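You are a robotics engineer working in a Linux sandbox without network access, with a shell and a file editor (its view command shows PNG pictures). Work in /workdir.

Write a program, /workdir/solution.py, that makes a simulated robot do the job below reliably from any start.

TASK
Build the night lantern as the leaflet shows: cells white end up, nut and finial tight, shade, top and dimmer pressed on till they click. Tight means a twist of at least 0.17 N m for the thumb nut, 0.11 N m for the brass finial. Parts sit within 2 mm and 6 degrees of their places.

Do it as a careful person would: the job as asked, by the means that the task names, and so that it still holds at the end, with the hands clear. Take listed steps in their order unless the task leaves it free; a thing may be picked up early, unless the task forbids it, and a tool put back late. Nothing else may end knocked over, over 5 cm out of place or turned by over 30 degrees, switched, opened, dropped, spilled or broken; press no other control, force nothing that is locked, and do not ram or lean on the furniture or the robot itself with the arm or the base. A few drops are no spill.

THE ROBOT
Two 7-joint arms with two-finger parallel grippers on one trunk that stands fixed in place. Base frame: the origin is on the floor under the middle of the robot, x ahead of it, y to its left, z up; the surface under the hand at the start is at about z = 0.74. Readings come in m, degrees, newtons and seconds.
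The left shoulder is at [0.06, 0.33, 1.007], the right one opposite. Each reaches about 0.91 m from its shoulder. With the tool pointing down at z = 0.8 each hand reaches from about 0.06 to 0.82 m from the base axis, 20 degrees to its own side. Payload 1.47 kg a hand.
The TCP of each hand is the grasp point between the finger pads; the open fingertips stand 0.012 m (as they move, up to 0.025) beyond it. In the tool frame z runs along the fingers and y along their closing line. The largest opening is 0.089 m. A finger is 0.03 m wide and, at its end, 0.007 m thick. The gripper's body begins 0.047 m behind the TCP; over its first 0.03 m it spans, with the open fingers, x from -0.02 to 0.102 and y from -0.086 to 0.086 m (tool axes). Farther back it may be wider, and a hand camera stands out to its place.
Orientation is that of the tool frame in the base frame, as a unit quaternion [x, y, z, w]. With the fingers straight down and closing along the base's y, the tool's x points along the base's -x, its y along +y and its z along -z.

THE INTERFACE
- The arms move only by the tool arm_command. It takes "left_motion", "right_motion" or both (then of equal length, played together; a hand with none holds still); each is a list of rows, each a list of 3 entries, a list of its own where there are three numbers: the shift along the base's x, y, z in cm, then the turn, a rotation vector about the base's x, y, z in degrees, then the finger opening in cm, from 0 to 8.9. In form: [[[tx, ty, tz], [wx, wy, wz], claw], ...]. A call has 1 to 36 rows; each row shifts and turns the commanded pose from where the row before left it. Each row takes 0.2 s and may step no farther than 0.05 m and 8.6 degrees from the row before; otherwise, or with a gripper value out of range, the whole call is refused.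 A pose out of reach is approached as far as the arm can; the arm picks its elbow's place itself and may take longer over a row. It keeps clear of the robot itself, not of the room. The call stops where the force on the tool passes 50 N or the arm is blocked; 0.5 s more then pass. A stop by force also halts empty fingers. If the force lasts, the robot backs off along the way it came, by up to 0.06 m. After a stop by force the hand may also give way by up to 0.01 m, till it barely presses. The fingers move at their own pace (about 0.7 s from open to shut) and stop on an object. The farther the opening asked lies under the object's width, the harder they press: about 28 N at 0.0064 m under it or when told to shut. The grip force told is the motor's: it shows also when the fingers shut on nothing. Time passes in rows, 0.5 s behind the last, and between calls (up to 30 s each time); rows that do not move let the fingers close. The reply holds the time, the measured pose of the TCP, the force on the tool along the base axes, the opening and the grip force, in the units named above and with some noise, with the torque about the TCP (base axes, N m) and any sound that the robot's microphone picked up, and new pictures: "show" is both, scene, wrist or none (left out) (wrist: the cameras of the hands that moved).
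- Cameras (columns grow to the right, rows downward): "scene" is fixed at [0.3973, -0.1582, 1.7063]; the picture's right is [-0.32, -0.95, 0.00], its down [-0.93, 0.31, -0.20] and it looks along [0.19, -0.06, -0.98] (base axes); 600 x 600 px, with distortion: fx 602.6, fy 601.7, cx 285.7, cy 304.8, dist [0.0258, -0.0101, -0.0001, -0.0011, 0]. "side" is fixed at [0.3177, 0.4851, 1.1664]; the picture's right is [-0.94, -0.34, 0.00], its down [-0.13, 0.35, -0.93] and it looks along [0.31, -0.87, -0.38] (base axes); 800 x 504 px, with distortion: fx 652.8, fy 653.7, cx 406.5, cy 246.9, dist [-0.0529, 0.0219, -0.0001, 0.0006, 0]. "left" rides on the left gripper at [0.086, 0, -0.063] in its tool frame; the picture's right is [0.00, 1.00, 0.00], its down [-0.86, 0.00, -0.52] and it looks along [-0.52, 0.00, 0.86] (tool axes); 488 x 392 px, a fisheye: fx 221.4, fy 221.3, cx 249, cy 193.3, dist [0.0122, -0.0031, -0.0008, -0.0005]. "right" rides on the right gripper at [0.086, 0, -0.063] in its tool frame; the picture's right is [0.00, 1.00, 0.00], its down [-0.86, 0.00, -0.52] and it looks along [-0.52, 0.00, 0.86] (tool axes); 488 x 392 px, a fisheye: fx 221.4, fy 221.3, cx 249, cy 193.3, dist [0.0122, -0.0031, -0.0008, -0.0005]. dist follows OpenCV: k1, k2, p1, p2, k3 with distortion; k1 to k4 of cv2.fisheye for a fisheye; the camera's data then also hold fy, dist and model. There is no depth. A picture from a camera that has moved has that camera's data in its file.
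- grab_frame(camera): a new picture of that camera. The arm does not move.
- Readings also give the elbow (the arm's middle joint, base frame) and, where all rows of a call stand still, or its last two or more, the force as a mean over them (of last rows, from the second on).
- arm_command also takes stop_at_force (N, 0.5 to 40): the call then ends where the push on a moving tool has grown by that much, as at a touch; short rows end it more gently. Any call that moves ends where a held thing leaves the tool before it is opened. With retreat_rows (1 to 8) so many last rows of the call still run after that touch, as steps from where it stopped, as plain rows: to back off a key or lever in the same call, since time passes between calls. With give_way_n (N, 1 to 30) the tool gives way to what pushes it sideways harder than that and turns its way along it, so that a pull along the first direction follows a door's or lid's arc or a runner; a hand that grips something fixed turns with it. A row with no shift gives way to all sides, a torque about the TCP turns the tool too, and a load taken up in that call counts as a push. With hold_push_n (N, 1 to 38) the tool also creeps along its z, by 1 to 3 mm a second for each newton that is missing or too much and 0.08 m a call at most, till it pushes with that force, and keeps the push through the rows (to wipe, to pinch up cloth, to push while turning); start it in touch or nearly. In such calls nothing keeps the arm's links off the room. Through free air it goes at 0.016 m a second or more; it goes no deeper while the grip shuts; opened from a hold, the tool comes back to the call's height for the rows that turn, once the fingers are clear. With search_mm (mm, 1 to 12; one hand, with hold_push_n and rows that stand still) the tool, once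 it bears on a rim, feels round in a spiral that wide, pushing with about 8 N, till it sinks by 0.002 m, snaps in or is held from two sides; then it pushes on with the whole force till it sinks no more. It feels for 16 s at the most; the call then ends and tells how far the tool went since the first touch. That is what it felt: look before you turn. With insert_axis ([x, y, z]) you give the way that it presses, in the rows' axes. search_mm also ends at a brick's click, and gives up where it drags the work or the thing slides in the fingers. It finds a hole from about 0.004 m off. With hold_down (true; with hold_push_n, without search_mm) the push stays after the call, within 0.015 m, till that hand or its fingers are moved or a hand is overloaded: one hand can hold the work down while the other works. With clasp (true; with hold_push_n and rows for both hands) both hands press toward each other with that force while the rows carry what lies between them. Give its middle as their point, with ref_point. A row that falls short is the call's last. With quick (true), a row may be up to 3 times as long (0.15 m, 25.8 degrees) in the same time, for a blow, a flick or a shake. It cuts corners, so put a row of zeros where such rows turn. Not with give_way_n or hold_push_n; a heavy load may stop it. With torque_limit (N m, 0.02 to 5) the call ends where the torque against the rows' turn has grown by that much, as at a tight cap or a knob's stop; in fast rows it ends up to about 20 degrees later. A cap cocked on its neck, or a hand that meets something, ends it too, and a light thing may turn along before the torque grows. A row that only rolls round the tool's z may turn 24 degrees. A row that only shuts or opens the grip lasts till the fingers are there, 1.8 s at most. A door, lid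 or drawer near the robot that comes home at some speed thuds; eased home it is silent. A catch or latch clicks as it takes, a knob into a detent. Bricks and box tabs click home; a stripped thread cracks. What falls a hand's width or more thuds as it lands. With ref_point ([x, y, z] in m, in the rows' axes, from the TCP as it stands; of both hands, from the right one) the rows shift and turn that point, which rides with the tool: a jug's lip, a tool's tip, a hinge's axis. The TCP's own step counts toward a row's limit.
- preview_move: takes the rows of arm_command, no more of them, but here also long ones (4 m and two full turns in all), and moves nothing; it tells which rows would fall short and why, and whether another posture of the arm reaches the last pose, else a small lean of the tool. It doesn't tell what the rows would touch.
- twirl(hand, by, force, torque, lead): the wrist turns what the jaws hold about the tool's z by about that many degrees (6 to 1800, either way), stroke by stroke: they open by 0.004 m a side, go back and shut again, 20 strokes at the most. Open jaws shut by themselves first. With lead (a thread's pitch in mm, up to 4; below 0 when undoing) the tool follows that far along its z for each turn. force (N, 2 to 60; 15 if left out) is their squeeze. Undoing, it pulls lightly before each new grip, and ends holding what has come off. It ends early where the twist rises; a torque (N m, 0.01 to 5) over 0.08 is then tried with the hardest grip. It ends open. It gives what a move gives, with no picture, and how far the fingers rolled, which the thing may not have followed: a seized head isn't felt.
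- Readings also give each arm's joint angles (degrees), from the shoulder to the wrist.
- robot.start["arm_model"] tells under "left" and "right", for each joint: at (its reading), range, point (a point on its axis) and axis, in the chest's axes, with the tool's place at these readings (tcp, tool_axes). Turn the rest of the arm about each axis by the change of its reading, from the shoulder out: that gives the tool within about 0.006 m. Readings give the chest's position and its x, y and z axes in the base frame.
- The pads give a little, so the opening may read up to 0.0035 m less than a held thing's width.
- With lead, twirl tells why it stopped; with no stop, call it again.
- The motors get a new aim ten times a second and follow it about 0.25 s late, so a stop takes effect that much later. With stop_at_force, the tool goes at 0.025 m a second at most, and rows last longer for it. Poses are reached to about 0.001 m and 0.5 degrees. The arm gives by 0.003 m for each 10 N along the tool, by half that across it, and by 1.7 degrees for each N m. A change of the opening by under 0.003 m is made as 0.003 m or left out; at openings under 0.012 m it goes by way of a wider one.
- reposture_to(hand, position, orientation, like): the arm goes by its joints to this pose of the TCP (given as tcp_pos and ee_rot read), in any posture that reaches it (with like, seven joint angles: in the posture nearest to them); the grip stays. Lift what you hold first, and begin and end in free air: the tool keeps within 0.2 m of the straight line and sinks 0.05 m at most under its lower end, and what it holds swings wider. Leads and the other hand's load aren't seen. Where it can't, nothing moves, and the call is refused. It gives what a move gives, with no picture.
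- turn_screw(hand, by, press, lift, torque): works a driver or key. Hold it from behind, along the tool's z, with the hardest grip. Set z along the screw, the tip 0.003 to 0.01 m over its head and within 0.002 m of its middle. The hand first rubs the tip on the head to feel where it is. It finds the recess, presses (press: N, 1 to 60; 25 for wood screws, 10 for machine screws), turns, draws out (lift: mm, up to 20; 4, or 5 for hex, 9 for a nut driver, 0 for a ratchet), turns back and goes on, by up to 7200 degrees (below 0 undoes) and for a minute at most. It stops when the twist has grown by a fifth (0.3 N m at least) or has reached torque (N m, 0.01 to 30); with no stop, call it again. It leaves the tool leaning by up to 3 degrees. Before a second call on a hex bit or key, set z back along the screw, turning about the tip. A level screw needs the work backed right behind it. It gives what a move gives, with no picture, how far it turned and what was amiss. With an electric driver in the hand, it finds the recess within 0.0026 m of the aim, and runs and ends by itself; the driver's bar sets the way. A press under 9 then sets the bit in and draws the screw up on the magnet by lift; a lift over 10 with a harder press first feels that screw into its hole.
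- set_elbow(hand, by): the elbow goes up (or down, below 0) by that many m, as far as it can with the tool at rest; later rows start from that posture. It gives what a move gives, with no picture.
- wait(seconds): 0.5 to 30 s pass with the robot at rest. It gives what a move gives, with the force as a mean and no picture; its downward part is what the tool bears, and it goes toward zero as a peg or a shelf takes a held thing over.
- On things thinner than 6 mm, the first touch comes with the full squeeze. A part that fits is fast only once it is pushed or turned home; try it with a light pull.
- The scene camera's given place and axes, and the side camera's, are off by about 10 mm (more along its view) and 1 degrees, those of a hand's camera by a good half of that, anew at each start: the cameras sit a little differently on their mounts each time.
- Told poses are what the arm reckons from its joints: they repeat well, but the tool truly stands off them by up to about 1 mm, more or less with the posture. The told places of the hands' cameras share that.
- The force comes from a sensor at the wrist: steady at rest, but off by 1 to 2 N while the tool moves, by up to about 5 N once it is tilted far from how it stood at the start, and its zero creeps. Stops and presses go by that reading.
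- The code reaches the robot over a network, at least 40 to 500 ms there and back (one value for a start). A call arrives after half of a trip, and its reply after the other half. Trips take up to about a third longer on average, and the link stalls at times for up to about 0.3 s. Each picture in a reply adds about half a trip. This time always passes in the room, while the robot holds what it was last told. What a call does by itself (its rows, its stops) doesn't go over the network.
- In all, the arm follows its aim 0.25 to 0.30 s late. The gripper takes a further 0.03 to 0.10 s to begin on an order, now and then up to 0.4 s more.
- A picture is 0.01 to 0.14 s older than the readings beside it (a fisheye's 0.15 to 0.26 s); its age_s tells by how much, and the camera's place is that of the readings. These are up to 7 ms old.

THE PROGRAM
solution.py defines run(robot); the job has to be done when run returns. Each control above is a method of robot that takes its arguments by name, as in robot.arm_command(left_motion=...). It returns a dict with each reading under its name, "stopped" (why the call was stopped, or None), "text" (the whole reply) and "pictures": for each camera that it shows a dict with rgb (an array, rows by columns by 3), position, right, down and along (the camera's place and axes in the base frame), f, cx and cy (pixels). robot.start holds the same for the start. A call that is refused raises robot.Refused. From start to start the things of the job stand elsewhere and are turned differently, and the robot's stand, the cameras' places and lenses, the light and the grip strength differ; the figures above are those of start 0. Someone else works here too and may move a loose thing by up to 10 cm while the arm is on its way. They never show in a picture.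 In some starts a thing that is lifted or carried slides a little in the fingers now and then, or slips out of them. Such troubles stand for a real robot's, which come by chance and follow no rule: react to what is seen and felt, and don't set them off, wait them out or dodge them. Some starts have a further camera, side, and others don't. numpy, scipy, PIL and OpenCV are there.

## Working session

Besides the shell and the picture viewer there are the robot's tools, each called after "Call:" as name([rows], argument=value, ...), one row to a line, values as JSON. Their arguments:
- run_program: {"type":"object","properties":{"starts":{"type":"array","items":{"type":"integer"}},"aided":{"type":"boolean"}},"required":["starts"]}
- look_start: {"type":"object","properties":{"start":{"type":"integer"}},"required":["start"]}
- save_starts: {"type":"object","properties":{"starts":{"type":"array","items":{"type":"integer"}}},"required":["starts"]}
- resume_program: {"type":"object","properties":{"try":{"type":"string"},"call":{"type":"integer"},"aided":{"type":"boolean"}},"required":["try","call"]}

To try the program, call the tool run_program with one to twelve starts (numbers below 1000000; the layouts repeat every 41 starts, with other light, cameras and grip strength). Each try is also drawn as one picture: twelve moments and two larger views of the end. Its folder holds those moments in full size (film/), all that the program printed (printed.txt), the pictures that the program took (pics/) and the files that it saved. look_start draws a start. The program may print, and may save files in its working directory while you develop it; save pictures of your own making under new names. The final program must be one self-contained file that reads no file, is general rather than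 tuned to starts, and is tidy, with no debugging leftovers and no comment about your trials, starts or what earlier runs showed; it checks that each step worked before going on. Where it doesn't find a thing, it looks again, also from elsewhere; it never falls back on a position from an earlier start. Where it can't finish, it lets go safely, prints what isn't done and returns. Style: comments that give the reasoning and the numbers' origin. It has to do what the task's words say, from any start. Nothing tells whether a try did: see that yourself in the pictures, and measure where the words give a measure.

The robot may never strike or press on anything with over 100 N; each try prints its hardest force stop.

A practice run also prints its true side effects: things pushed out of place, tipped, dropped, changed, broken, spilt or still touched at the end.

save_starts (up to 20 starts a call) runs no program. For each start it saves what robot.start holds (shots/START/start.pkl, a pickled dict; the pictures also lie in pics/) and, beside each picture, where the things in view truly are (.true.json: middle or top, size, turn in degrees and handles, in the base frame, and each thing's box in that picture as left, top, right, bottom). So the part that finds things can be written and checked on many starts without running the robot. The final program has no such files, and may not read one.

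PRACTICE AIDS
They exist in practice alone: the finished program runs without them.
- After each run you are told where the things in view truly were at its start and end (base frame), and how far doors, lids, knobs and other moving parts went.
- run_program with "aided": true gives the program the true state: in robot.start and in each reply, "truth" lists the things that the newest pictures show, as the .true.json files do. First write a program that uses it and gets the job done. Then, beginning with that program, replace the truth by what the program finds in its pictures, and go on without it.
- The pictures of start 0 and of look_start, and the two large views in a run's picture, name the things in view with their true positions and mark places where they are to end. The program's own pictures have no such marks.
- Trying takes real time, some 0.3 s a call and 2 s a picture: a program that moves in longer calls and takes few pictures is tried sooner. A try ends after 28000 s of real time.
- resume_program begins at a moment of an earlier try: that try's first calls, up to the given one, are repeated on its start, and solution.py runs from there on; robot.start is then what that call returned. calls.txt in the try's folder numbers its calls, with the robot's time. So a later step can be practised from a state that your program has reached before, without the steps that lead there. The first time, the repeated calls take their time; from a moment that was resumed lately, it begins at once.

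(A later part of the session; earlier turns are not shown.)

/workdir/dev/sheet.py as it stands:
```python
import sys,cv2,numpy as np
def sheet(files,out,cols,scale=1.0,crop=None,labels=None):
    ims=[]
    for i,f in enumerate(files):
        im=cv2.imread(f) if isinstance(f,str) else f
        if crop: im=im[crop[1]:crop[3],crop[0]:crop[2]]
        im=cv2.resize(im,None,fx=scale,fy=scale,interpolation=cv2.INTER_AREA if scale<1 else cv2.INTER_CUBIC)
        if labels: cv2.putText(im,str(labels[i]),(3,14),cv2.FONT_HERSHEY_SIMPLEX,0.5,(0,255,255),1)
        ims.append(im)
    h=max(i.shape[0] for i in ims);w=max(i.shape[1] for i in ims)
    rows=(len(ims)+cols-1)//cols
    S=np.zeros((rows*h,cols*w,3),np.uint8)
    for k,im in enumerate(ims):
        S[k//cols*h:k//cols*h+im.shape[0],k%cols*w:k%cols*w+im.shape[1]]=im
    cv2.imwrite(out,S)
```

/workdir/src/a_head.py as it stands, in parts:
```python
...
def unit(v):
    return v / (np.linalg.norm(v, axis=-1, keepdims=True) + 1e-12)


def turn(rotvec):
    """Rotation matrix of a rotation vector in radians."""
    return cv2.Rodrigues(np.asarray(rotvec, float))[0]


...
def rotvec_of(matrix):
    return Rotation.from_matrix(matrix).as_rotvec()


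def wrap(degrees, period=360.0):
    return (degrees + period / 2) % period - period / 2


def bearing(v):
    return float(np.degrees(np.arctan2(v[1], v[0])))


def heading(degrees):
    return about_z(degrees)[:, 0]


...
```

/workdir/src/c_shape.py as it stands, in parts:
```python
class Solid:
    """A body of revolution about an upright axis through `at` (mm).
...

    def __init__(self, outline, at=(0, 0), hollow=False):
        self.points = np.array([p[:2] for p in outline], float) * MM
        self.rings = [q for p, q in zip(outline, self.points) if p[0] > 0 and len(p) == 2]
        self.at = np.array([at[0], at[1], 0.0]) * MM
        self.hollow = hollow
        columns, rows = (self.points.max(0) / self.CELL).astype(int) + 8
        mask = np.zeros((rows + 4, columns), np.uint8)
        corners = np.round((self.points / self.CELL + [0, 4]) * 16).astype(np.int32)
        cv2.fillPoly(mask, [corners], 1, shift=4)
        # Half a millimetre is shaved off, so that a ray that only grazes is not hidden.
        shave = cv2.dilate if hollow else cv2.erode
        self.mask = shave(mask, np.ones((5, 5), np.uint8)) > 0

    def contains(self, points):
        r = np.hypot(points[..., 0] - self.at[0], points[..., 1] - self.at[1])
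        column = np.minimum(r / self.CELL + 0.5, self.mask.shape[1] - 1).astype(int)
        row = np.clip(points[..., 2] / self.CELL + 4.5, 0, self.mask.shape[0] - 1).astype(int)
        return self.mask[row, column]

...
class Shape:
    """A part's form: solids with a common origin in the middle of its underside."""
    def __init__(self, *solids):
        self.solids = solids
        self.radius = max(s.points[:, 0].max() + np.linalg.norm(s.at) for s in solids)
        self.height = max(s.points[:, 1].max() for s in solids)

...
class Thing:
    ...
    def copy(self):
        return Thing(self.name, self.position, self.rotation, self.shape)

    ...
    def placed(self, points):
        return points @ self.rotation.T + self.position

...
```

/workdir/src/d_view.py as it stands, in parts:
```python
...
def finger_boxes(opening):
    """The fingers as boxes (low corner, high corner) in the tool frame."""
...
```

```bash
cd /workdir; python3 - <<'E'
s=open('src/c_shape.py').read()
s=s.replace('''    def __init__(self, outline, at=(0, 0), hollow=False):
''','''    def __init__(self, outline, at=(0, 0, 0), hollow=False):
        self.outline = outline
''').replace("self.at = np.array([at[0], at[1], 0.0]) * MM","self.at = np.array(at, float) * MM")
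s=s.replace("row = np.clip(points[..., 2] / self.CELL + 4.5,","row = np.clip((points[..., 2] - self.at[2]) / self.CELL + 4.5,")
s=s.replace('''s.points[:, 0].max() + np.linalg.norm(s.at) for''','''s.points[:, 0].max() + np.hypot(*s.at[:2]) for''').replace("self.height = max(s.points[:, 1].max() for s in solids)","self.height = max(s.points[:, 1].max() + s.at[2] for s in solids)")
s=s.replace('''    def contains(self, points):
        inside = np.zeros''','''    def joined(self, other, at):
        """This shape with the other one set on it at `at` (m)."""
        return Shape(*self.solids, *(Solid(s.outline, (s.at + at) / MM, s.hollow) for s in other.solids))

    def contains(self, points):
        inside = np.zeros''')
open('src/c_shape.py','w').write(s)
E
cat > src/c2_parts.py <<'E'

# The kit. Outer sizes are the parts' own; rims, bores and steps were measured from
# pictures at close range and are good to about 0.2 mm.
def tube(inner, outer, height):
    return Shape(Solid([(inner, 0), (outer, 0), (outer, height), (inner, height)]))


PIN = heading(-90) * 44.0  # the dimmer's pin on the foot, mm
SOCKETS = [heading(90 + 120 * k) * 12.1 for k in range(3)]  # one lies opposite the pin
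SHAPES = {
    "foot": Shape(Solid([(0, 0), (56, 0), (56, 13), (53, 16), (22.8, 16), (22.8, 34.7), (2.6, 35, 0), (2.6, 87), (0, 87)]),
                  Solid([(0, 15), (2.4, 15, 0), (2.4, 22.5), (0, 22.5)], PIN),
                  *(Solid([(0, 17), (7.75, 17, 0), (7.75, 35.2), (7.75, 36, 0), (0, 36)], at, hollow=True) for at in SOCKETS)),
    "cell": Shape(Solid([(0, 0), (7.2, 0), (7.2, 38.4), (7.2, 48.9), (2.7, 48.9, 0), (2.7, 50.2), (0, 50.2)])),
    "barrel": tube(23.4, 26.8, 52),
    "dimmer": Shape(Solid([(0, 0), (8.4, 0), (8.4, 14.3), (0, 15)])),
    "collar": tube(27.4, 30, 11.9),
    "plate": Shape(Solid([(3.4, 0), (27, 0), (27, 8.3), (22.4, 8), (22.6, 13.7), (20, 13.6), (19.9, 8.2), (3.4, 8)])),
    "nut": Shape(Solid([(3.6, 0), (7, 0), (7, 6, 0), (12.3, 6), (12.3, 15.8), (3.6, 16)])),
    "filter": tube(15.9, 18.85, 34),
    "shade": Shape(Solid([(23.2, 0), (27, 0), (26.3, 18, 0), (25, 36, 0), (23.6, 52), (20.05, 52)])),
    "top": Shape(Solid([(0, 0), (19.7, 0), (19.7, 6, 0), (25, 6), (25, 14), (15, 17, 0), (2.3, 18.5, 0), (2.3, 26), (0, 26)])),
    "finial": Shape(Solid([(0, 0), (9, 0), (9, 12, 0), (12.5, 15.3), (12.5, 23.9), (8, 28.2), (0, 28.2)])),
}

E
cat > src/g_room.py <<'E'

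class Room:
    """What the arms must keep clear of: the wall, and a height map of the table."""
    CELL = 2 * MM
    X = np.arange(0.2, 1.1, CELL)  # covers what either hand can reach
    Y = np.arange(-0.75, 0.5, CELL)

    def __init__(self):
        self.wall = None  # y of the wall on the right
        self.clutter = np.zeros((len(self.X), len(self.Y)), np.float32)  # all that is no lantern part
        self.things = []
        self._cached = None, {}

    def grid(self, z=TABLE_Z):
        return np.stack(np.broadcast_arrays(self.X[:, None], self.Y, z), -1)

    def cells(self, points):
        return (np.clip(np.round((points[..., 0] - self.X[0]) / self.CELL), 0, len(self.X) - 1).astype(int),
                np.clip(np.round((points[..., 1] - self.Y[0]) / self.CELL), 0, len(self.Y) - 1).astype(int))

    def stamp(self, heights, thing):
        """Enter a thing in a height map, solid by solid."""
        for solid in (s for s in thing.shape.solids if not s.hollow):
            for (r0, z0), (r1, z1) in zip(solid.points, solid.points[1:]):
                for s in np.linspace(0, 1, 2 + int(abs(z1 - z0) / (4 * MM))):
                    r, middle = r0 + s * (r1 - r0), thing.placed(solid.at + UP * (z0 + s * (z1 - z0)))
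                    tilt = np.radians(thing.tilt)
                    disc = np.zeros_like(heights, np.uint8)
                    centre = (middle[1::-1] - [self.Y[0], self.X[0]]) / self.CELL * 16
                    size = np.array([max(r * abs(np.cos(tilt)), min(r, 3 * MM)), r]) / self.CELL * 16
                    cv2.ellipse(disc, tuple(centre.astype(int).tolist()), tuple(size.astype(int).tolist()),
                                90 - bearing(thing.axis), 0, 360, 1, -1, shift=4)
                    np.maximum(heights, disc * np.float32(middle[2] + r * np.sin(tilt) - TABLE_Z), out=heights)

    def heights(self, margin, without=()):
        """The height map with everything widened by the margin."""
        things = [t for t in self.things if t not in without]
        state = self.clutter.sum(), [(t.shape, *t.position, *t.axis) for t in things]
        if self._cached[0] != state:
            plain = self.clutter.copy()
            for thing in things:
                self.stamp(plain, thing)
            self._cached = state, {0: plain}
        maps, width = self._cached[1], int(round(margin / self.CELL))
        if width not in maps:
            maps[width] = cv2.dilate(maps[0], cv2.getStructuringElement(cv2.MORPH_ELLIPSE, (2 * width + 1,) * 2))
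        return maps[width]

    def headroom(self, points, margin, without=()):
        """How far the lowest of the points stays above what lies under it."""
        return float((points[:, 2] - TABLE_Z - self.heights(margin, without)[self.cells(points)]).min())

E
cat > src/h_arm.py <<'E'

OPEN = 0.089
SHOULDER_X, SHOULDER_Y = 0.06, 0.33


def tool_axes(side, lean=0.0):
    """The tool pointing down with its camera at the bearing `side`; a lean raises the camera."""
    c, s = np.cos(np.radians(lean)), np.sin(np.radians(lean))
    x, z = heading(side) * c + UP * s, heading(side) * s - UP * c
    return np.c_[x, np.cross(z, x), z]


def box_skin(low, high, spacing):
    """Points on the faces of a box."""
    lines = [np.linspace(a, b, 2 + int((b - a) / spacing)) for a, b in zip(low, high)]
    points = np.stack(np.meshgrid(*lines), -1).reshape(-1, 3)
    return points[(np.isclose(points, low) | np.isclose(points, high)).any(1)]


_skins = {}


def hand_skin(opening):
    """Points all over the gripper, in the tool frame."""
    key = round(opening / MM)
    if key not in _skins:
        wide = max(0.055, opening / 2 + 0.042)  # the links: 86 mm as told when open
        body = [((-0.020, -wide, -0.085), (0.020, wide, -0.047)),
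                ((-0.044, -0.052, -0.150), (0.040, 0.052, -0.085)),
                ((0.066, -0.018, -0.082), (0.102, 0.018, -0.047)),  # camera
                ((0.020, -0.008, -0.120), (0.080, 0.008, -0.070))]  # its bracket
        _skins[key] = np.vstack([box_skin(*b, 5 * MM) for b in finger_boxes(opening)] + [box_skin(*b, 9 * MM) for b in body])
    return _skins[key]


class Kinematics:
    """An arm's joints, from the model that the robot tells."""

    def __init__(self, start, hand):
        model, chest = start["arm_model"][hand], np.array(start["chest position"])
        self.inward = 1 if hand == "right" else -1  # along y; the arms mirror each other
        self.at = np.array(model["at"])
        self.range = np.array(model["range"])
        self.points, self.axes = np.array(model["point"]) + chest, unit(np.array(model["axis"]))
        self.tcp, self.tool = np.array(model["tcp"]) + chest, np.array(model["tool_axes"]).T

    def forward(self, joints):
        """The joints' points and axes, and the tool's position and axes."""
        rotation, shift = np.eye(3), np.zeros(3)
        points, axes = np.empty((7, 3)), np.empty((7, 3))
        for i, change in enumerate(np.radians(joints - self.at)):
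            points[i], axes[i] = rotation @ self.points[i] + shift, rotation @ self.axes[i]
            step = turn(axes[i] * change)
            rotation, shift = step @ rotation, step @ (shift - points[i]) + points[i]
        return points, axes, rotation @ self.tcp + shift, rotation @ self.tool

    def swivel(self, points):
        """Degrees that the elbow leans inward, about the line from shoulder to wrist."""
        line, elbow = unit(points[4] - points[0]), points[3] - points[0]
        up = unit(UP - line * line[2])
        return self.inward * np.degrees(np.arctan2(elbow @ np.cross(up, line), elbow @ up))

    def step(self, joints, position, rotation):
        """Jacobian and pose error at these joints."""
        points, axes, tcp, tool = self.forward(joints)
        jacobian = np.vstack([np.cross(axes, tcp - points).T, axes.T])
        return jacobian, np.r_[position - tcp, cv2.Rodrigues(rotation @ tool.T)[0].ravel()], points, axes

    def solve(self, position, rotation, swivel, near):
        """Joints for a pose with the elbow at `swivel`, or None."""
        toward = self.inward * bearing(position - self.points[0])
        # A typical posture for a tool that points down, turned toward the place.
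        joints = np.array([toward - 2.2 * swivel, -45, 2.2 * swivel, 90, swivel, 70, 0.0])
        if abs(swivel) < 60:
            joints[[0, 2]] = toward - np.sign(swivel) * 110, np.sign(swivel) * 110
        _, axes, _, tool = self.forward(joints)
        joints[6] = np.degrees(np.arctan2(np.cross(tool[:, 0], rotation[:, 0]) @ axes[6], tool[:, 0] @ rotation[:, 0]))
        for _ in range(25):
            jacobian, error, points, axes = self.step(joints, position, rotation)
            now = self.swivel(points)
            error = np.r_[error, np.radians(swivel - now)]
            if np.abs(error).max() < 1e-4:
                break
            row = np.zeros(7)
            for i in range(4):  # only the first four joints move elbow and wrist
                moved = points.copy()
                moved[i + 1:] += np.cross(axes[i], points[i + 1:] - points[i]) * 1e-4
                row[i] = np.radians(self.swivel(moved) - now) / 1e-4
            jacobian = np.vstack([jacobian, row])
            change = np.linalg.solve(jacobian.T @ jacobian + 1e-5 * np.eye(7), jacobian.T @ error)
            joints = joints + np.degrees(change) * min(1, 0.5 / np.abs(change).max())
        else:
            return None
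        # The shoulder gives the same elbow in two ways.
        both = [wrap(joints), wrap(joints * [1, -1, 1, 1, 1, 1, 1] + [180, 0, 180, 0, 0, 0, 0])]
        both = [q for q in both if self.within(q)]
        return min(both, key=lambda q: np.abs(q - near)[:3].sum()) if both else None

    def within(self, joints, margin=10):
        # The elbow is straight at 21 degrees; nearer to that than 12 it hardly moves the hand.
        return bool((joints > self.range[:, 0] + margin).all() and (joints < self.range[:, 1] - margin).all()
                    and joints[3] > 33)

    def follow(self, joints, position, rotation, count=8):
        """The postures along a straight move: the arm takes the least turn of its joints."""
        _, _, start, tool = self.forward(joints)
        swing, path = rotvec_of(rotation @ tool.T), []
        for s in np.linspace(0, 1, count + 1)[1:]:
            for _ in range(3):
                jacobian, error, _, _ = self.step(joints, start + s * (position - start), turn(s * swing) @ tool)
                joints = joints + np.degrees(jacobian.T @ np.linalg.solve(jacobian @ jacobian.T + 1e-4 * np.eye(6), error))
            path.append(joints)
        return path

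    def balls(self, joints):
        """Centres and radii of balls that cover the links, as pictures of the arm show them.

        The elbow's housing ends 0.135 m outward of its joint, the wrist's 0.125 m."""
        points, axes, tcp, tool = self.forward(joints)
        shoulder, elbow, wrist = points[0], points[3], points[4]
        out4, out6 = -self.inward * axes[3], -self.inward * axes[5]
        along = axes[4] * np.sign(axes[4] @ (wrist - elbow))
        flange = tcp - tool[:, 2] * 0.17
        chains = [(0.060, [shoulder, points[2]]),
                  (0.050, [elbow - 0.04 * out4, elbow + 0.09 * out4, wrist - 0.22 * along, wrist - 0.15 * along]),
                  (0.036, [wrist - 0.15 * along, wrist - 0.08 * along + 0.085 * out6, wrist + 0.09 * out6]),
                  (0.046, [wrist + 0.075 * out6, wrist - 0.01 * out6, tcp - tool[:, 2] * 0.255, flange])]
        centres = [np.vstack([np.linspace(a, b, 4) for a, b in zip(c, c[1:])]) for _, c in chains]
        return np.vstack(centres), np.concatenate([np.full(len(c), r) for c, (r, _) in zip(centres, chains)])

E
cat > dev/t_ik.py <<'E'
import sys; sys.path.insert(0,'/workdir/dev')
from common import *
for f in ('a_head','c_shape','c2_parts','d_view','e_fit','g_room','h_arm'): exec(open(f'/workdir/src/{f}.py').read())
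import time
np.set_printoptions(precision=3,suppress=True,linewidth=200)
print([(round(Kinematics(start(s),h).swivel(Kinematics(start(s),h).points)),)+tuple(int(x) for x in start(s)[h+'_joint angles'][:3]) for h in('right','left') for s in range(0,30,2)])
for h in('right','left'):
  K=Kinematics(start(0),h)
  for p,side,lean in [((.6,-.2,.85),180,0),((.34,-.34,.77),90,0),((.35,.09,.77),0,0),((.75,-.3,.77),0,0),((.79,.06,.77),28,30),((.83,-.21,.77),10,20),((.55,-.51,.8),90,-12),((.45,-.2,1.05),270,0)]:
    p=np.array(p)*[1,K.inward,1]; out=[]
    for sw in (-30,25,45,65,80):
        t=time.time();q=K.solve(p,tool_axes(side*K.inward,lean),sw,K.at); out.append(None if q is None else q.round().astype(int).tolist())
    print(h,p,out,round(time.time()-t,3))
  if h=='right': print(len(hand_skin(0.05)))
E
python3 dev/t_ik.py
```

```text
[(44, -64, -41, 38), (16, -67, -18, 43), (39, -60, -48, 23), (38, -60, -47, 25), (21, -76, -21, 50), (40, -65, -38, 55), (36, -60, -41, 30), (42, -54, -42, 35), (37, -56, -45, 33), (50, -54, -47, 40), (36, -59, -41, 32), (41, -59, -51, 21), (41, -64, -41, 36), (50, -53, -47, 39), (54, -56, -49, 44), (-1, 26, 5, 11), (-2, 26, 7, 13), (-3, 24, 8, 15), (-1, 45, 6, 5), (-1, 24, 4, 12), (-1, 25, 4, 12), (-1, 42, 4, 6), (-2, 32, 9, 8), (-10, 6, 16, 30), (0, 29, 1, 5), (0, 29, 1, 5), (0, 35, 1, 11), (-2, 31, 9, 9), (-1, 24, 4, 11), (0, 37, -13, 0)]
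right [ 0.6  -0.2   0.85] [[-33, 37, 55, 104, -35, 58, -144], None, [-112, -48, 111, 102, 49, 66, 163], [-108, -64, 97, 101, 65, 79, 156], [-107, -76, 88, 100, 76, 90, 153]] 0.005
right [ 0.34 -0.34  0.77] [[-115, 31, 100, 163, -56, 37, -53], [-67, -26, 76, 164, 50, 33, -127], [-74, -45, 85, 161, 68, 50, -139], [-76, -65, 87, 160, 78, 68, -144], [-77, -80, 88, 160, 84, 81, -146]] 0.007
right [0.35 0.09 0.77] [[6, 39, 52, 117, -44, 46, 85], [-80, -36, 133, 117, 38, 43, 29], [-66, -51, 115, 115, 58, 56, 18], [-60, -68, 102, 113, 73, 71, 12], [-58, -81, 94, 113, 83, 83, 10]] 0.005
right [ 0.75 -0.3   0.77] [[-15, 64, 34, 59, -33, 66, 16], [-162, -62, 151, 59, 28, 64, -9], [-154, -69, 131, 58, 48, 71, -16], [-149, -78, 112, 56, 67, 79, -21], [-147, -84, 98, 56, 81, 86, -22]] 0.005
right [0.79 0.06 0.77] [[17, 79, 30, 38, -40, 38, 14], [-143, -78, 155, 39, 34, 37, -12], [-138, -83, 135, 36, 57, 42, -17], [-134, -88, 115, 35, 77, 49, -19], [-133, -92, 101, 35, 92, 53, -20]] 0.005
right [ 0.83 -0.21  0.77] [[-7, 70, 32, 53, -39, 45, 14], [-158, -69, 153, 53, 34, 44, -15], [-150, -75, 133, 51, 57, 51, -22], [-146, -82, 114, 50, 77, 59, -25], [-144, -88, 100, 50, 91, 65, -26]] 0.005
right [ 0.55 -0.51  0.8 ] [[-68, 37, 56, 116, -56, 53, -69], [-148, -33, 130, 119, 22, 37, -121], [-134, -50, 112, 117, 48, 48, -137], [-129, -67, 100, 115, 65, 62, -146], [-128, -80, 93, 114, 76, 73, -150]] 0.005
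right [ 0.45 -0.2   1.05] [[-93, 27, 124, 116, -23, 81, 128], [-44, -24, 52, 116, 19, 79, 92], [-63, -38, 61, 115, 33, 87, 80], [-75, -53, 61, 113, 45, 97, 69], [-83, -64, 59, 112, 53, 106, 63]] 0.006
3018
left [0.6  0.2  0.85] [[-33, 37, 55, 104, -35, 58, -144], None, [68, 48, -69, 102, 49, 66, 163], [73, 64, -83, 101, 65, 79, 156], [73, 76, -92, 100, 76, 90, 153]] 0.005
left [0.34 0.34 0.77] [[65, -31, -80, 163, -56, 37, -53], [-67, -26, 76, 164, 50, 33, -127], [-74, -45, 85, 161, 68, 50, -139], [104, 65, -93, 160, 78, 68, -144], [103, 80, -92, 160, 84, 81, -146]] 0.007
left [ 0.35 -0.09  0.77] [[6, 39, 52, 116, -44, 46, 85], [100, 36, -47, 117, 38, 43, 29], [114, 51, -65, 115, 58, 56, 18], [120, 68, -78, 113, 73, 71, 12], [-58, -81, 94, 113, 83, 83, 10]] 0.005
left [0.75 0.3  0.77] [[-15, 64, 34, 59, -33, 66, 16], [18, 62, -29, 59, 28, 64, -9], [26, 69, -49, 58, 48, 71, -16], [31, 78, -68, 56, 67, 79, -20], [33, 85, -82, 56, 81, 86, -22]] 0.005
left [ 0.79 -0.06  0.77] [[17, 80, 30, 38, -40, 38, 13], [37, 79, -26, 38, 34, 37, -11], [42, 83, -45, 36, 57, 43, -17], [45, 88, -65, 35, 77, 49, -19], [47, 92, -79, 35, 92, 53, -19]] 0.005
left [0.83 0.21 0.77] [[-7, 70, 32, 53, -39, 45, 14], [22, 69, -27, 53, 34, 44, -15], [30, 75, -47, 51, 57, 51, -22], [34, 82, -66, 50, 77, 59, -25], [36, 88, -80, 50, 91, 65, -26]] 0.005
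left [0.55 0.51 0.8 ] [[-68, 37, 56, 116, -56, 53, -69], [32, 33, -50, 119, 22, 37, -121], [46, 50, -68, 117, 48, 48, -137], [51, 67, -80, 115, 65, 62, -146], [52, 80, -87, 114, 76, 73, -150]] 0.005
left [0.45 0.2  1.05] [[87, -27, -56, 116, -23, 81, 128], [-44, -24, 52, 116, 19, 79, 92], [-63, -38, 61, 115, 33, 87, 80], [-75, -53, 61, 113, 45, 97, 69], [-83, -64, 59, 112, 53, 106, 63]] 0.006
```

```bash
cd /workdir; ls -la . src dev runs; wc -l src/*.py dev/*.py
```

```text
.:
total 40
drwxr-xr-x  9 agent agent 4096 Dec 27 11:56 .
drwxr-xr-x 22 root  root  4096 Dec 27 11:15 ..
drwxr-xr-x  2 agent agent 4096 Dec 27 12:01 dev
drwxr-xr-x  2 agent agent 4096 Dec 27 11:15 pics
drwxr-xr-x  8 agent agent 4096 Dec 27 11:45 runs
drwxr-xr-x 32 agent agent 4096 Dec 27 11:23 shots
-rw-r--r--  1 agent agent 3520 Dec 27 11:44 solution.py
drwxr-xr-x  2 agent agent 4096 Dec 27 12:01 src
drwxr-xr-x  3 agent agent 4096 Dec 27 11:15 start0
drwxr-xr-x  2 agent agent 4096 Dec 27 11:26 view

dev:
total 80
drwxr-xr-x 2 agent agent  4096 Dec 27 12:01 .
drwxr-xr-x 9 agent agent  4096 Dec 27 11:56 ..
-rw-r--r-- 1 agent agent  1199 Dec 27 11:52 armfit.py
-rw-r--r-- 1 agent agent  1931 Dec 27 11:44 base0.py
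-rw-r--r-- 1 agent agent  1357 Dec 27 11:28 common.py
-rw-r--r-- 1 agent agent  1254 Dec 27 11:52 drift.py
-rw-r--r-- 1 agent agent   815 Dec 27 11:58 geo.json
-rw-r--r-- 1 agent agent  6194 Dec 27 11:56 geo.py
-rw-r--r-- 1 agent agent 12323 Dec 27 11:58 geofit.pkl
-rw-r--r-- 1 agent agent  1839 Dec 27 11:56 geofit.py
-rw-r--r-- 1 agent agent   836 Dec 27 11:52 kin.py
-rw-r--r-- 1 agent agent  1327 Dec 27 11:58 rings.py
-rw-r--r-- 1 agent agent   745 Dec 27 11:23 sheet.py
-rw-r--r-- 1 agent agent  1410 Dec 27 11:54 side.py
-rw-r--r-- 1 agent agent   993 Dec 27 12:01 t_ik.py
-rw-r--r-- 1 agent agent   580 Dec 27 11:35 zoom.py

runs:
total 32
drwxr-xr-x 8 agent agent 4096 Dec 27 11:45 .
drwxr-xr-x 9 agent agent 4096 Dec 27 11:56 ..
drwxr-xr-x 4 agent agent 4096 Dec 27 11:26 003_start0
drwxr-xr-x 4 agent agent 4096 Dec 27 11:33 004_start10
drwxr-xr-x 4 agent agent 4096 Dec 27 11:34 004_start19
drwxr-xr-x 4 agent agent 4096 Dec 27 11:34 004_start26
drwxr-xr-x 4 agent agent 4096 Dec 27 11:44 005_start16
drwxr-xr-x 4 agent agent 4096 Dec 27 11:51 006_start16

src:
total 52
drwxr-xr-x 2 agent agent 4096 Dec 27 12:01 .
drwxr-xr-x 9 agent agent 4096 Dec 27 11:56 ..
-rw-r--r-- 1 agent agent  872 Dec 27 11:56 a_head.py
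-rw-r--r-- 1 agent agent 1594 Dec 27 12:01 c2_parts.py
-rw-r--r-- 1 agent agent 5941 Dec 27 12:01 c_shape.py
-rw-r--r-- 1 agent agent 5336 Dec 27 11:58 d_view.py
-rw-r--r-- 1 agent agent 5463 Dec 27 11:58 e_fit.py
-rw-r--r-- 1 agent agent 2781 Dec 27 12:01 g_room.py
-rw-r--r-- 1 agent agent 6940 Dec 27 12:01 h_arm.py
   41 src/a_head.py
   25 src/c2_parts.py
  133 src/c_shape.py
  109 src/d_view.py
  111 src/e_fit.py
   52 src/g_room.py
  130 src/h_arm.py
   27 dev/armfit.py
   33 dev/base0.py
   27 dev/common.py
   22 dev/drift.py
   95 dev/geo.py
   33 dev/geofit.py
   16 dev/kin.py
   24 dev/rings.py
   15 dev/sheet.py
   28 dev/side.py
   14 dev/t_ik.py
   11 dev/zoom.py
  946 total
```

```bash
cd /workdir; cat src/a_head.py src/c_shape.py src/c2_parts.py
```

```text
import numpy as np
import cv2
from scipy.spatial.transform import Rotation

MM = 1e-3
UP = np.array([0.0, 0.0, 1.0])
TABLE_Z = 0.74  # told height of the table; the camera fit is tied to it


def unit(v):
    return v / (np.linalg.norm(v, axis=-1, keepdims=True) + 1e-12)


def turn(rotvec):
    """Rotation matrix of a rotation vector in radians."""
    return cv2.Rodrigues(np.asarray(rotvec, float))[0]


def about_z(degrees):
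    return turn(UP * np.radians(degrees))


def rotvec_of(matrix):
    return Rotation.from_matrix(matrix).as_rotvec()


def wrap(degrees, period=360.0):
    return (degrees + period / 2) % period - period / 2


def bearing(v):
    return float(np.degrees(np.arctan2(v[1], v[0])))


def heading(degrees):
    return about_z(degrees)[:, 0]


def angle_between(a, b):
    return float(np.degrees(np.arccos(np.clip(unit(a) @ unit(b), -1, 1))))


class Solid:
    """A body of revolution about an upright axis through `at` (mm).

    `outline` is its half section as (radius, height) in mm, running outward along the
    bottom, up the outside and back over the top. A third entry 0 marks a corner that
    shows no edge. A hollow solid is a hole cut out of the others."""
    CELL = 0.25 * MM  # grid of the inside test

    def __init__(self, outline, at=(0, 0, 0), hollow=False):
        self.outline = outline
        self.points = np.array([p[:2] for p in outline], float) * MM
        self.rings = [q for p, q in zip(outline, self.points) if p[0] > 0 and len(p) == 2]
        self.at = np.array(at, float) * MM
        self.hollow = hollow
        columns, rows = (self.points.max(0) / self.CELL).astype(int) + 8
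        mask = np.zeros((rows + 4, columns), np.uint8)
        corners = np.round((self.points / self.CELL + [0, 4]) * 16).astype(np.int32)
        cv2.fillPoly(mask, [corners], 1, shift=4)
        # Half a millimetre is shaved off, so that a ray that only grazes is not hidden.
        shave = cv2.dilate if hollow else cv2.erode
        self.mask = shave(mask, np.ones((5, 5), np.uint8)) > 0

    def contains(self, points):
        r = np.hypot(points[..., 0] - self.at[0], points[..., 1] - self.at[1])
        column = np.minimum(r / self.CELL + 0.5, self.mask.shape[1] - 1).astype(int)
        row = np.clip((points[..., 2] - self.at[2]) / self.CELL + 4.5, 0, self.mask.shape[0] - 1).astype(int)
        return self.mask[row, column]

    def edges(self, eye, spacing):
        """Points and tangents of the rims and of the outline as seen from `eye`."""
        points, tangents = [], []
        for r, z in self.rings:
            a = np.linspace(0, 2 * np.pi, max(12, int(2 * np.pi * r / spacing)), endpoint=False)
            points.append(np.c_[r * np.cos(a), r * np.sin(a), np.full(len(a), z)])
            tangents.append(np.c_[-np.sin(a), np.cos(a), np.zeros(len(a))])
        eye = eye - self.at
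        for (r0, z0), (r1, z1) in zip(self.points, self.points[1:]):
            if self.hollow or z1 - z0 < 3 * MM or r0 == 0:
                continue
            # The two lines of a cone along which the rays from the eye graze it.
            c = (r0 + (r1 - r0) / (z1 - z0) * (eye[2] - z0)) / (np.hypot(*eye[:2]) + 1e-9)
            if abs(c) > 0.9:
                continue
            count = max(1, int((z1 - z0) / spacing))
            s = (np.arange(count)[:, None] + 0.5) / count
            for a in np.arctan2(eye[1], eye[0]) + np.array([1, -1]) * np.arccos(c):
                low = np.array([r0 * np.cos(a), r0 * np.sin(a), z0])
                high = np.array([r1 * np.cos(a), r1 * np.sin(a), z1])
                points.append(low + s * (high - low))
                tangents.append(np.tile(unit(high - low), (count, 1)))
        if not points:
            return np.zeros((0, 3)), np.zeros((0, 3))
        return np.vstack(points) + self.at, np.vstack(tangents)


class Shape:
    """A part's form: solids with a common origin in the middle of its underside."""

    def __init__(self, *solids):
        self.solids = solids
        self.radius = max(s.points[:, 0].max() + np.hypot(*s.at[:2]) for s in solids)
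        self.height = max(s.points[:, 1].max() + s.at[2] for s in solids)

    def joined(self, other, at):
        """This shape with the other one set on it at `at` (m)."""
        return Shape(*self.solids, *(Solid(s.outline, (s.at + at) / MM, s.hollow) for s in other.solids))

    def contains(self, points):
        inside = np.zeros(points.shape[:-1], bool)
        for solid in self.solids:
            inside = inside & ~solid.contains(points) if solid.hollow else inside | solid.contains(points)
        return inside

    def edges(self, eye, spacing):
        found = [s.edges(eye, spacing) for s in self.solids]
        return np.vstack([f[0] for f in found]), np.vstack([f[1] for f in found])


class Thing:
    """A shape at a pose in the base frame."""

    def __init__(self, name, position, rotation=None, shape=None):
        self.name = name
        self.shape = shape or SHAPES[name]
        self.position = np.array(position, float)
        self.rotation = np.eye(3) if rotation is None else np.array(rotation, float)

    @property
    def axis(self):
        return self.rotation[:, 2]

    @property
    def middle(self):
        return self.position + self.axis * self.shape.height / 2

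    @property
    def bound(self):
        return np.hypot(self.shape.radius, self.shape.height / 2)

    @property
    def tilt(self):
        return angle_between(self.axis, UP)

    def copy(self):
        return Thing(self.name, self.position, self.rotation, self.shape)

    def local(self, points):
        return (points - self.position) @ self.rotation

    def placed(self, points):
        return points @ self.rotation.T + self.position

    def move(self, step):
        """Shift by step[:3] and turn about the middle by step[3:]."""
        middle = self.middle
        self.rotation = turn(step[3:]) @ self.rotation
        self.position = middle + step[:3] - self.axis * self.shape.height / 2

    def hides(self, points, eye):
        """Which of the points this thing hides from the eye."""
        ray = unit(eye - points)
        along = np.einsum("ij,ij->i", self.middle - points, ray)
        miss = np.linalg.norm(points + ray * along[:, None] - self.middle, axis=1)
        near = (miss < self.bound) & (along > -self.bound)
        hidden = np.zeros(len(points), bool)
        if near.any():
            steps = np.arange(-self.bound, self.bound, 1.2 * MM)  # the thinnest wall is 2.4 mm
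            t = np.clip(along[near, None] + steps, 0.6 * MM, np.linalg.norm(eye - points[near], axis=1)[:, None])
            walk = self.local(points[near])[:, None] + t[..., None] * (ray[near] @ self.rotation)[:, None]
            hidden[near] = self.shape.contains(walk).any(1)
        return hidden


# The kit. Outer sizes are the parts' own; rims, bores and steps were measured from
# pictures at close range and are good to about 0.2 mm.
def tube(inner, outer, height):
    return Shape(Solid([(inner, 0), (outer, 0), (outer, height), (inner, height)]))


PIN = heading(-90) * 44.0  # the dimmer's pin on the foot, mm
SOCKETS = [heading(90 + 120 * k) * 12.1 for k in range(3)]  # one lies opposite the pin
SHAPES = {
    "foot": Shape(Solid([(0, 0), (56, 0), (56, 13), (53, 16), (22.8, 16), (22.8, 34.7), (2.6, 35, 0), (2.6, 87), (0, 87)]),
                  Solid([(0, 15), (2.4, 15, 0), (2.4, 22.5), (0, 22.5)], PIN),
                  *(Solid([(0, 17), (7.75, 17, 0), (7.75, 35.2), (7.75, 36, 0), (0, 36)], at, hollow=True) for at in SOCKETS)),
    "cell": Shape(Solid([(0, 0), (7.2, 0), (7.2, 38.4), (7.2, 48.9), (2.7, 48.9, 0), (2.7, 50.2), (0, 50.2)])),
    "barrel": tube(23.4, 26.8, 52),
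    "dimmer": Shape(Solid([(0, 0), (8.4, 0), (8.4, 14.3), (0, 15)])),
    "collar": tube(27.4, 30, 11.9),
    "plate": Shape(Solid([(3.4, 0), (27, 0), (27, 8.3), (22.4, 8), (22.6, 13.7), (20, 13.6), (19.9, 8.2), (3.4, 8)])),
    "nut": Shape(Solid([(3.6, 0), (7, 0), (7, 6, 0), (12.3, 6), (12.3, 15.8), (3.6, 16)])),
    "filter": tube(15.9, 18.85, 34),
    "shade": Shape(Solid([(23.2, 0), (27, 0), (26.3, 18, 0), (25, 36, 0), (23.6, 52), (20.05, 52)])),
    "top": Shape(Solid([(0, 0), (19.7, 0), (19.7, 6, 0), (25, 6), (25, 14), (15, 17, 0), (2.3, 18.5, 0), (2.3, 26), (0, 26)])),
    "finial": Shape(Solid([(0, 0), (9, 0), (9, 12, 0), (12.5, 15.3), (12.5, 23.9), (8, 28.2), (0, 28.2)])),
}
```

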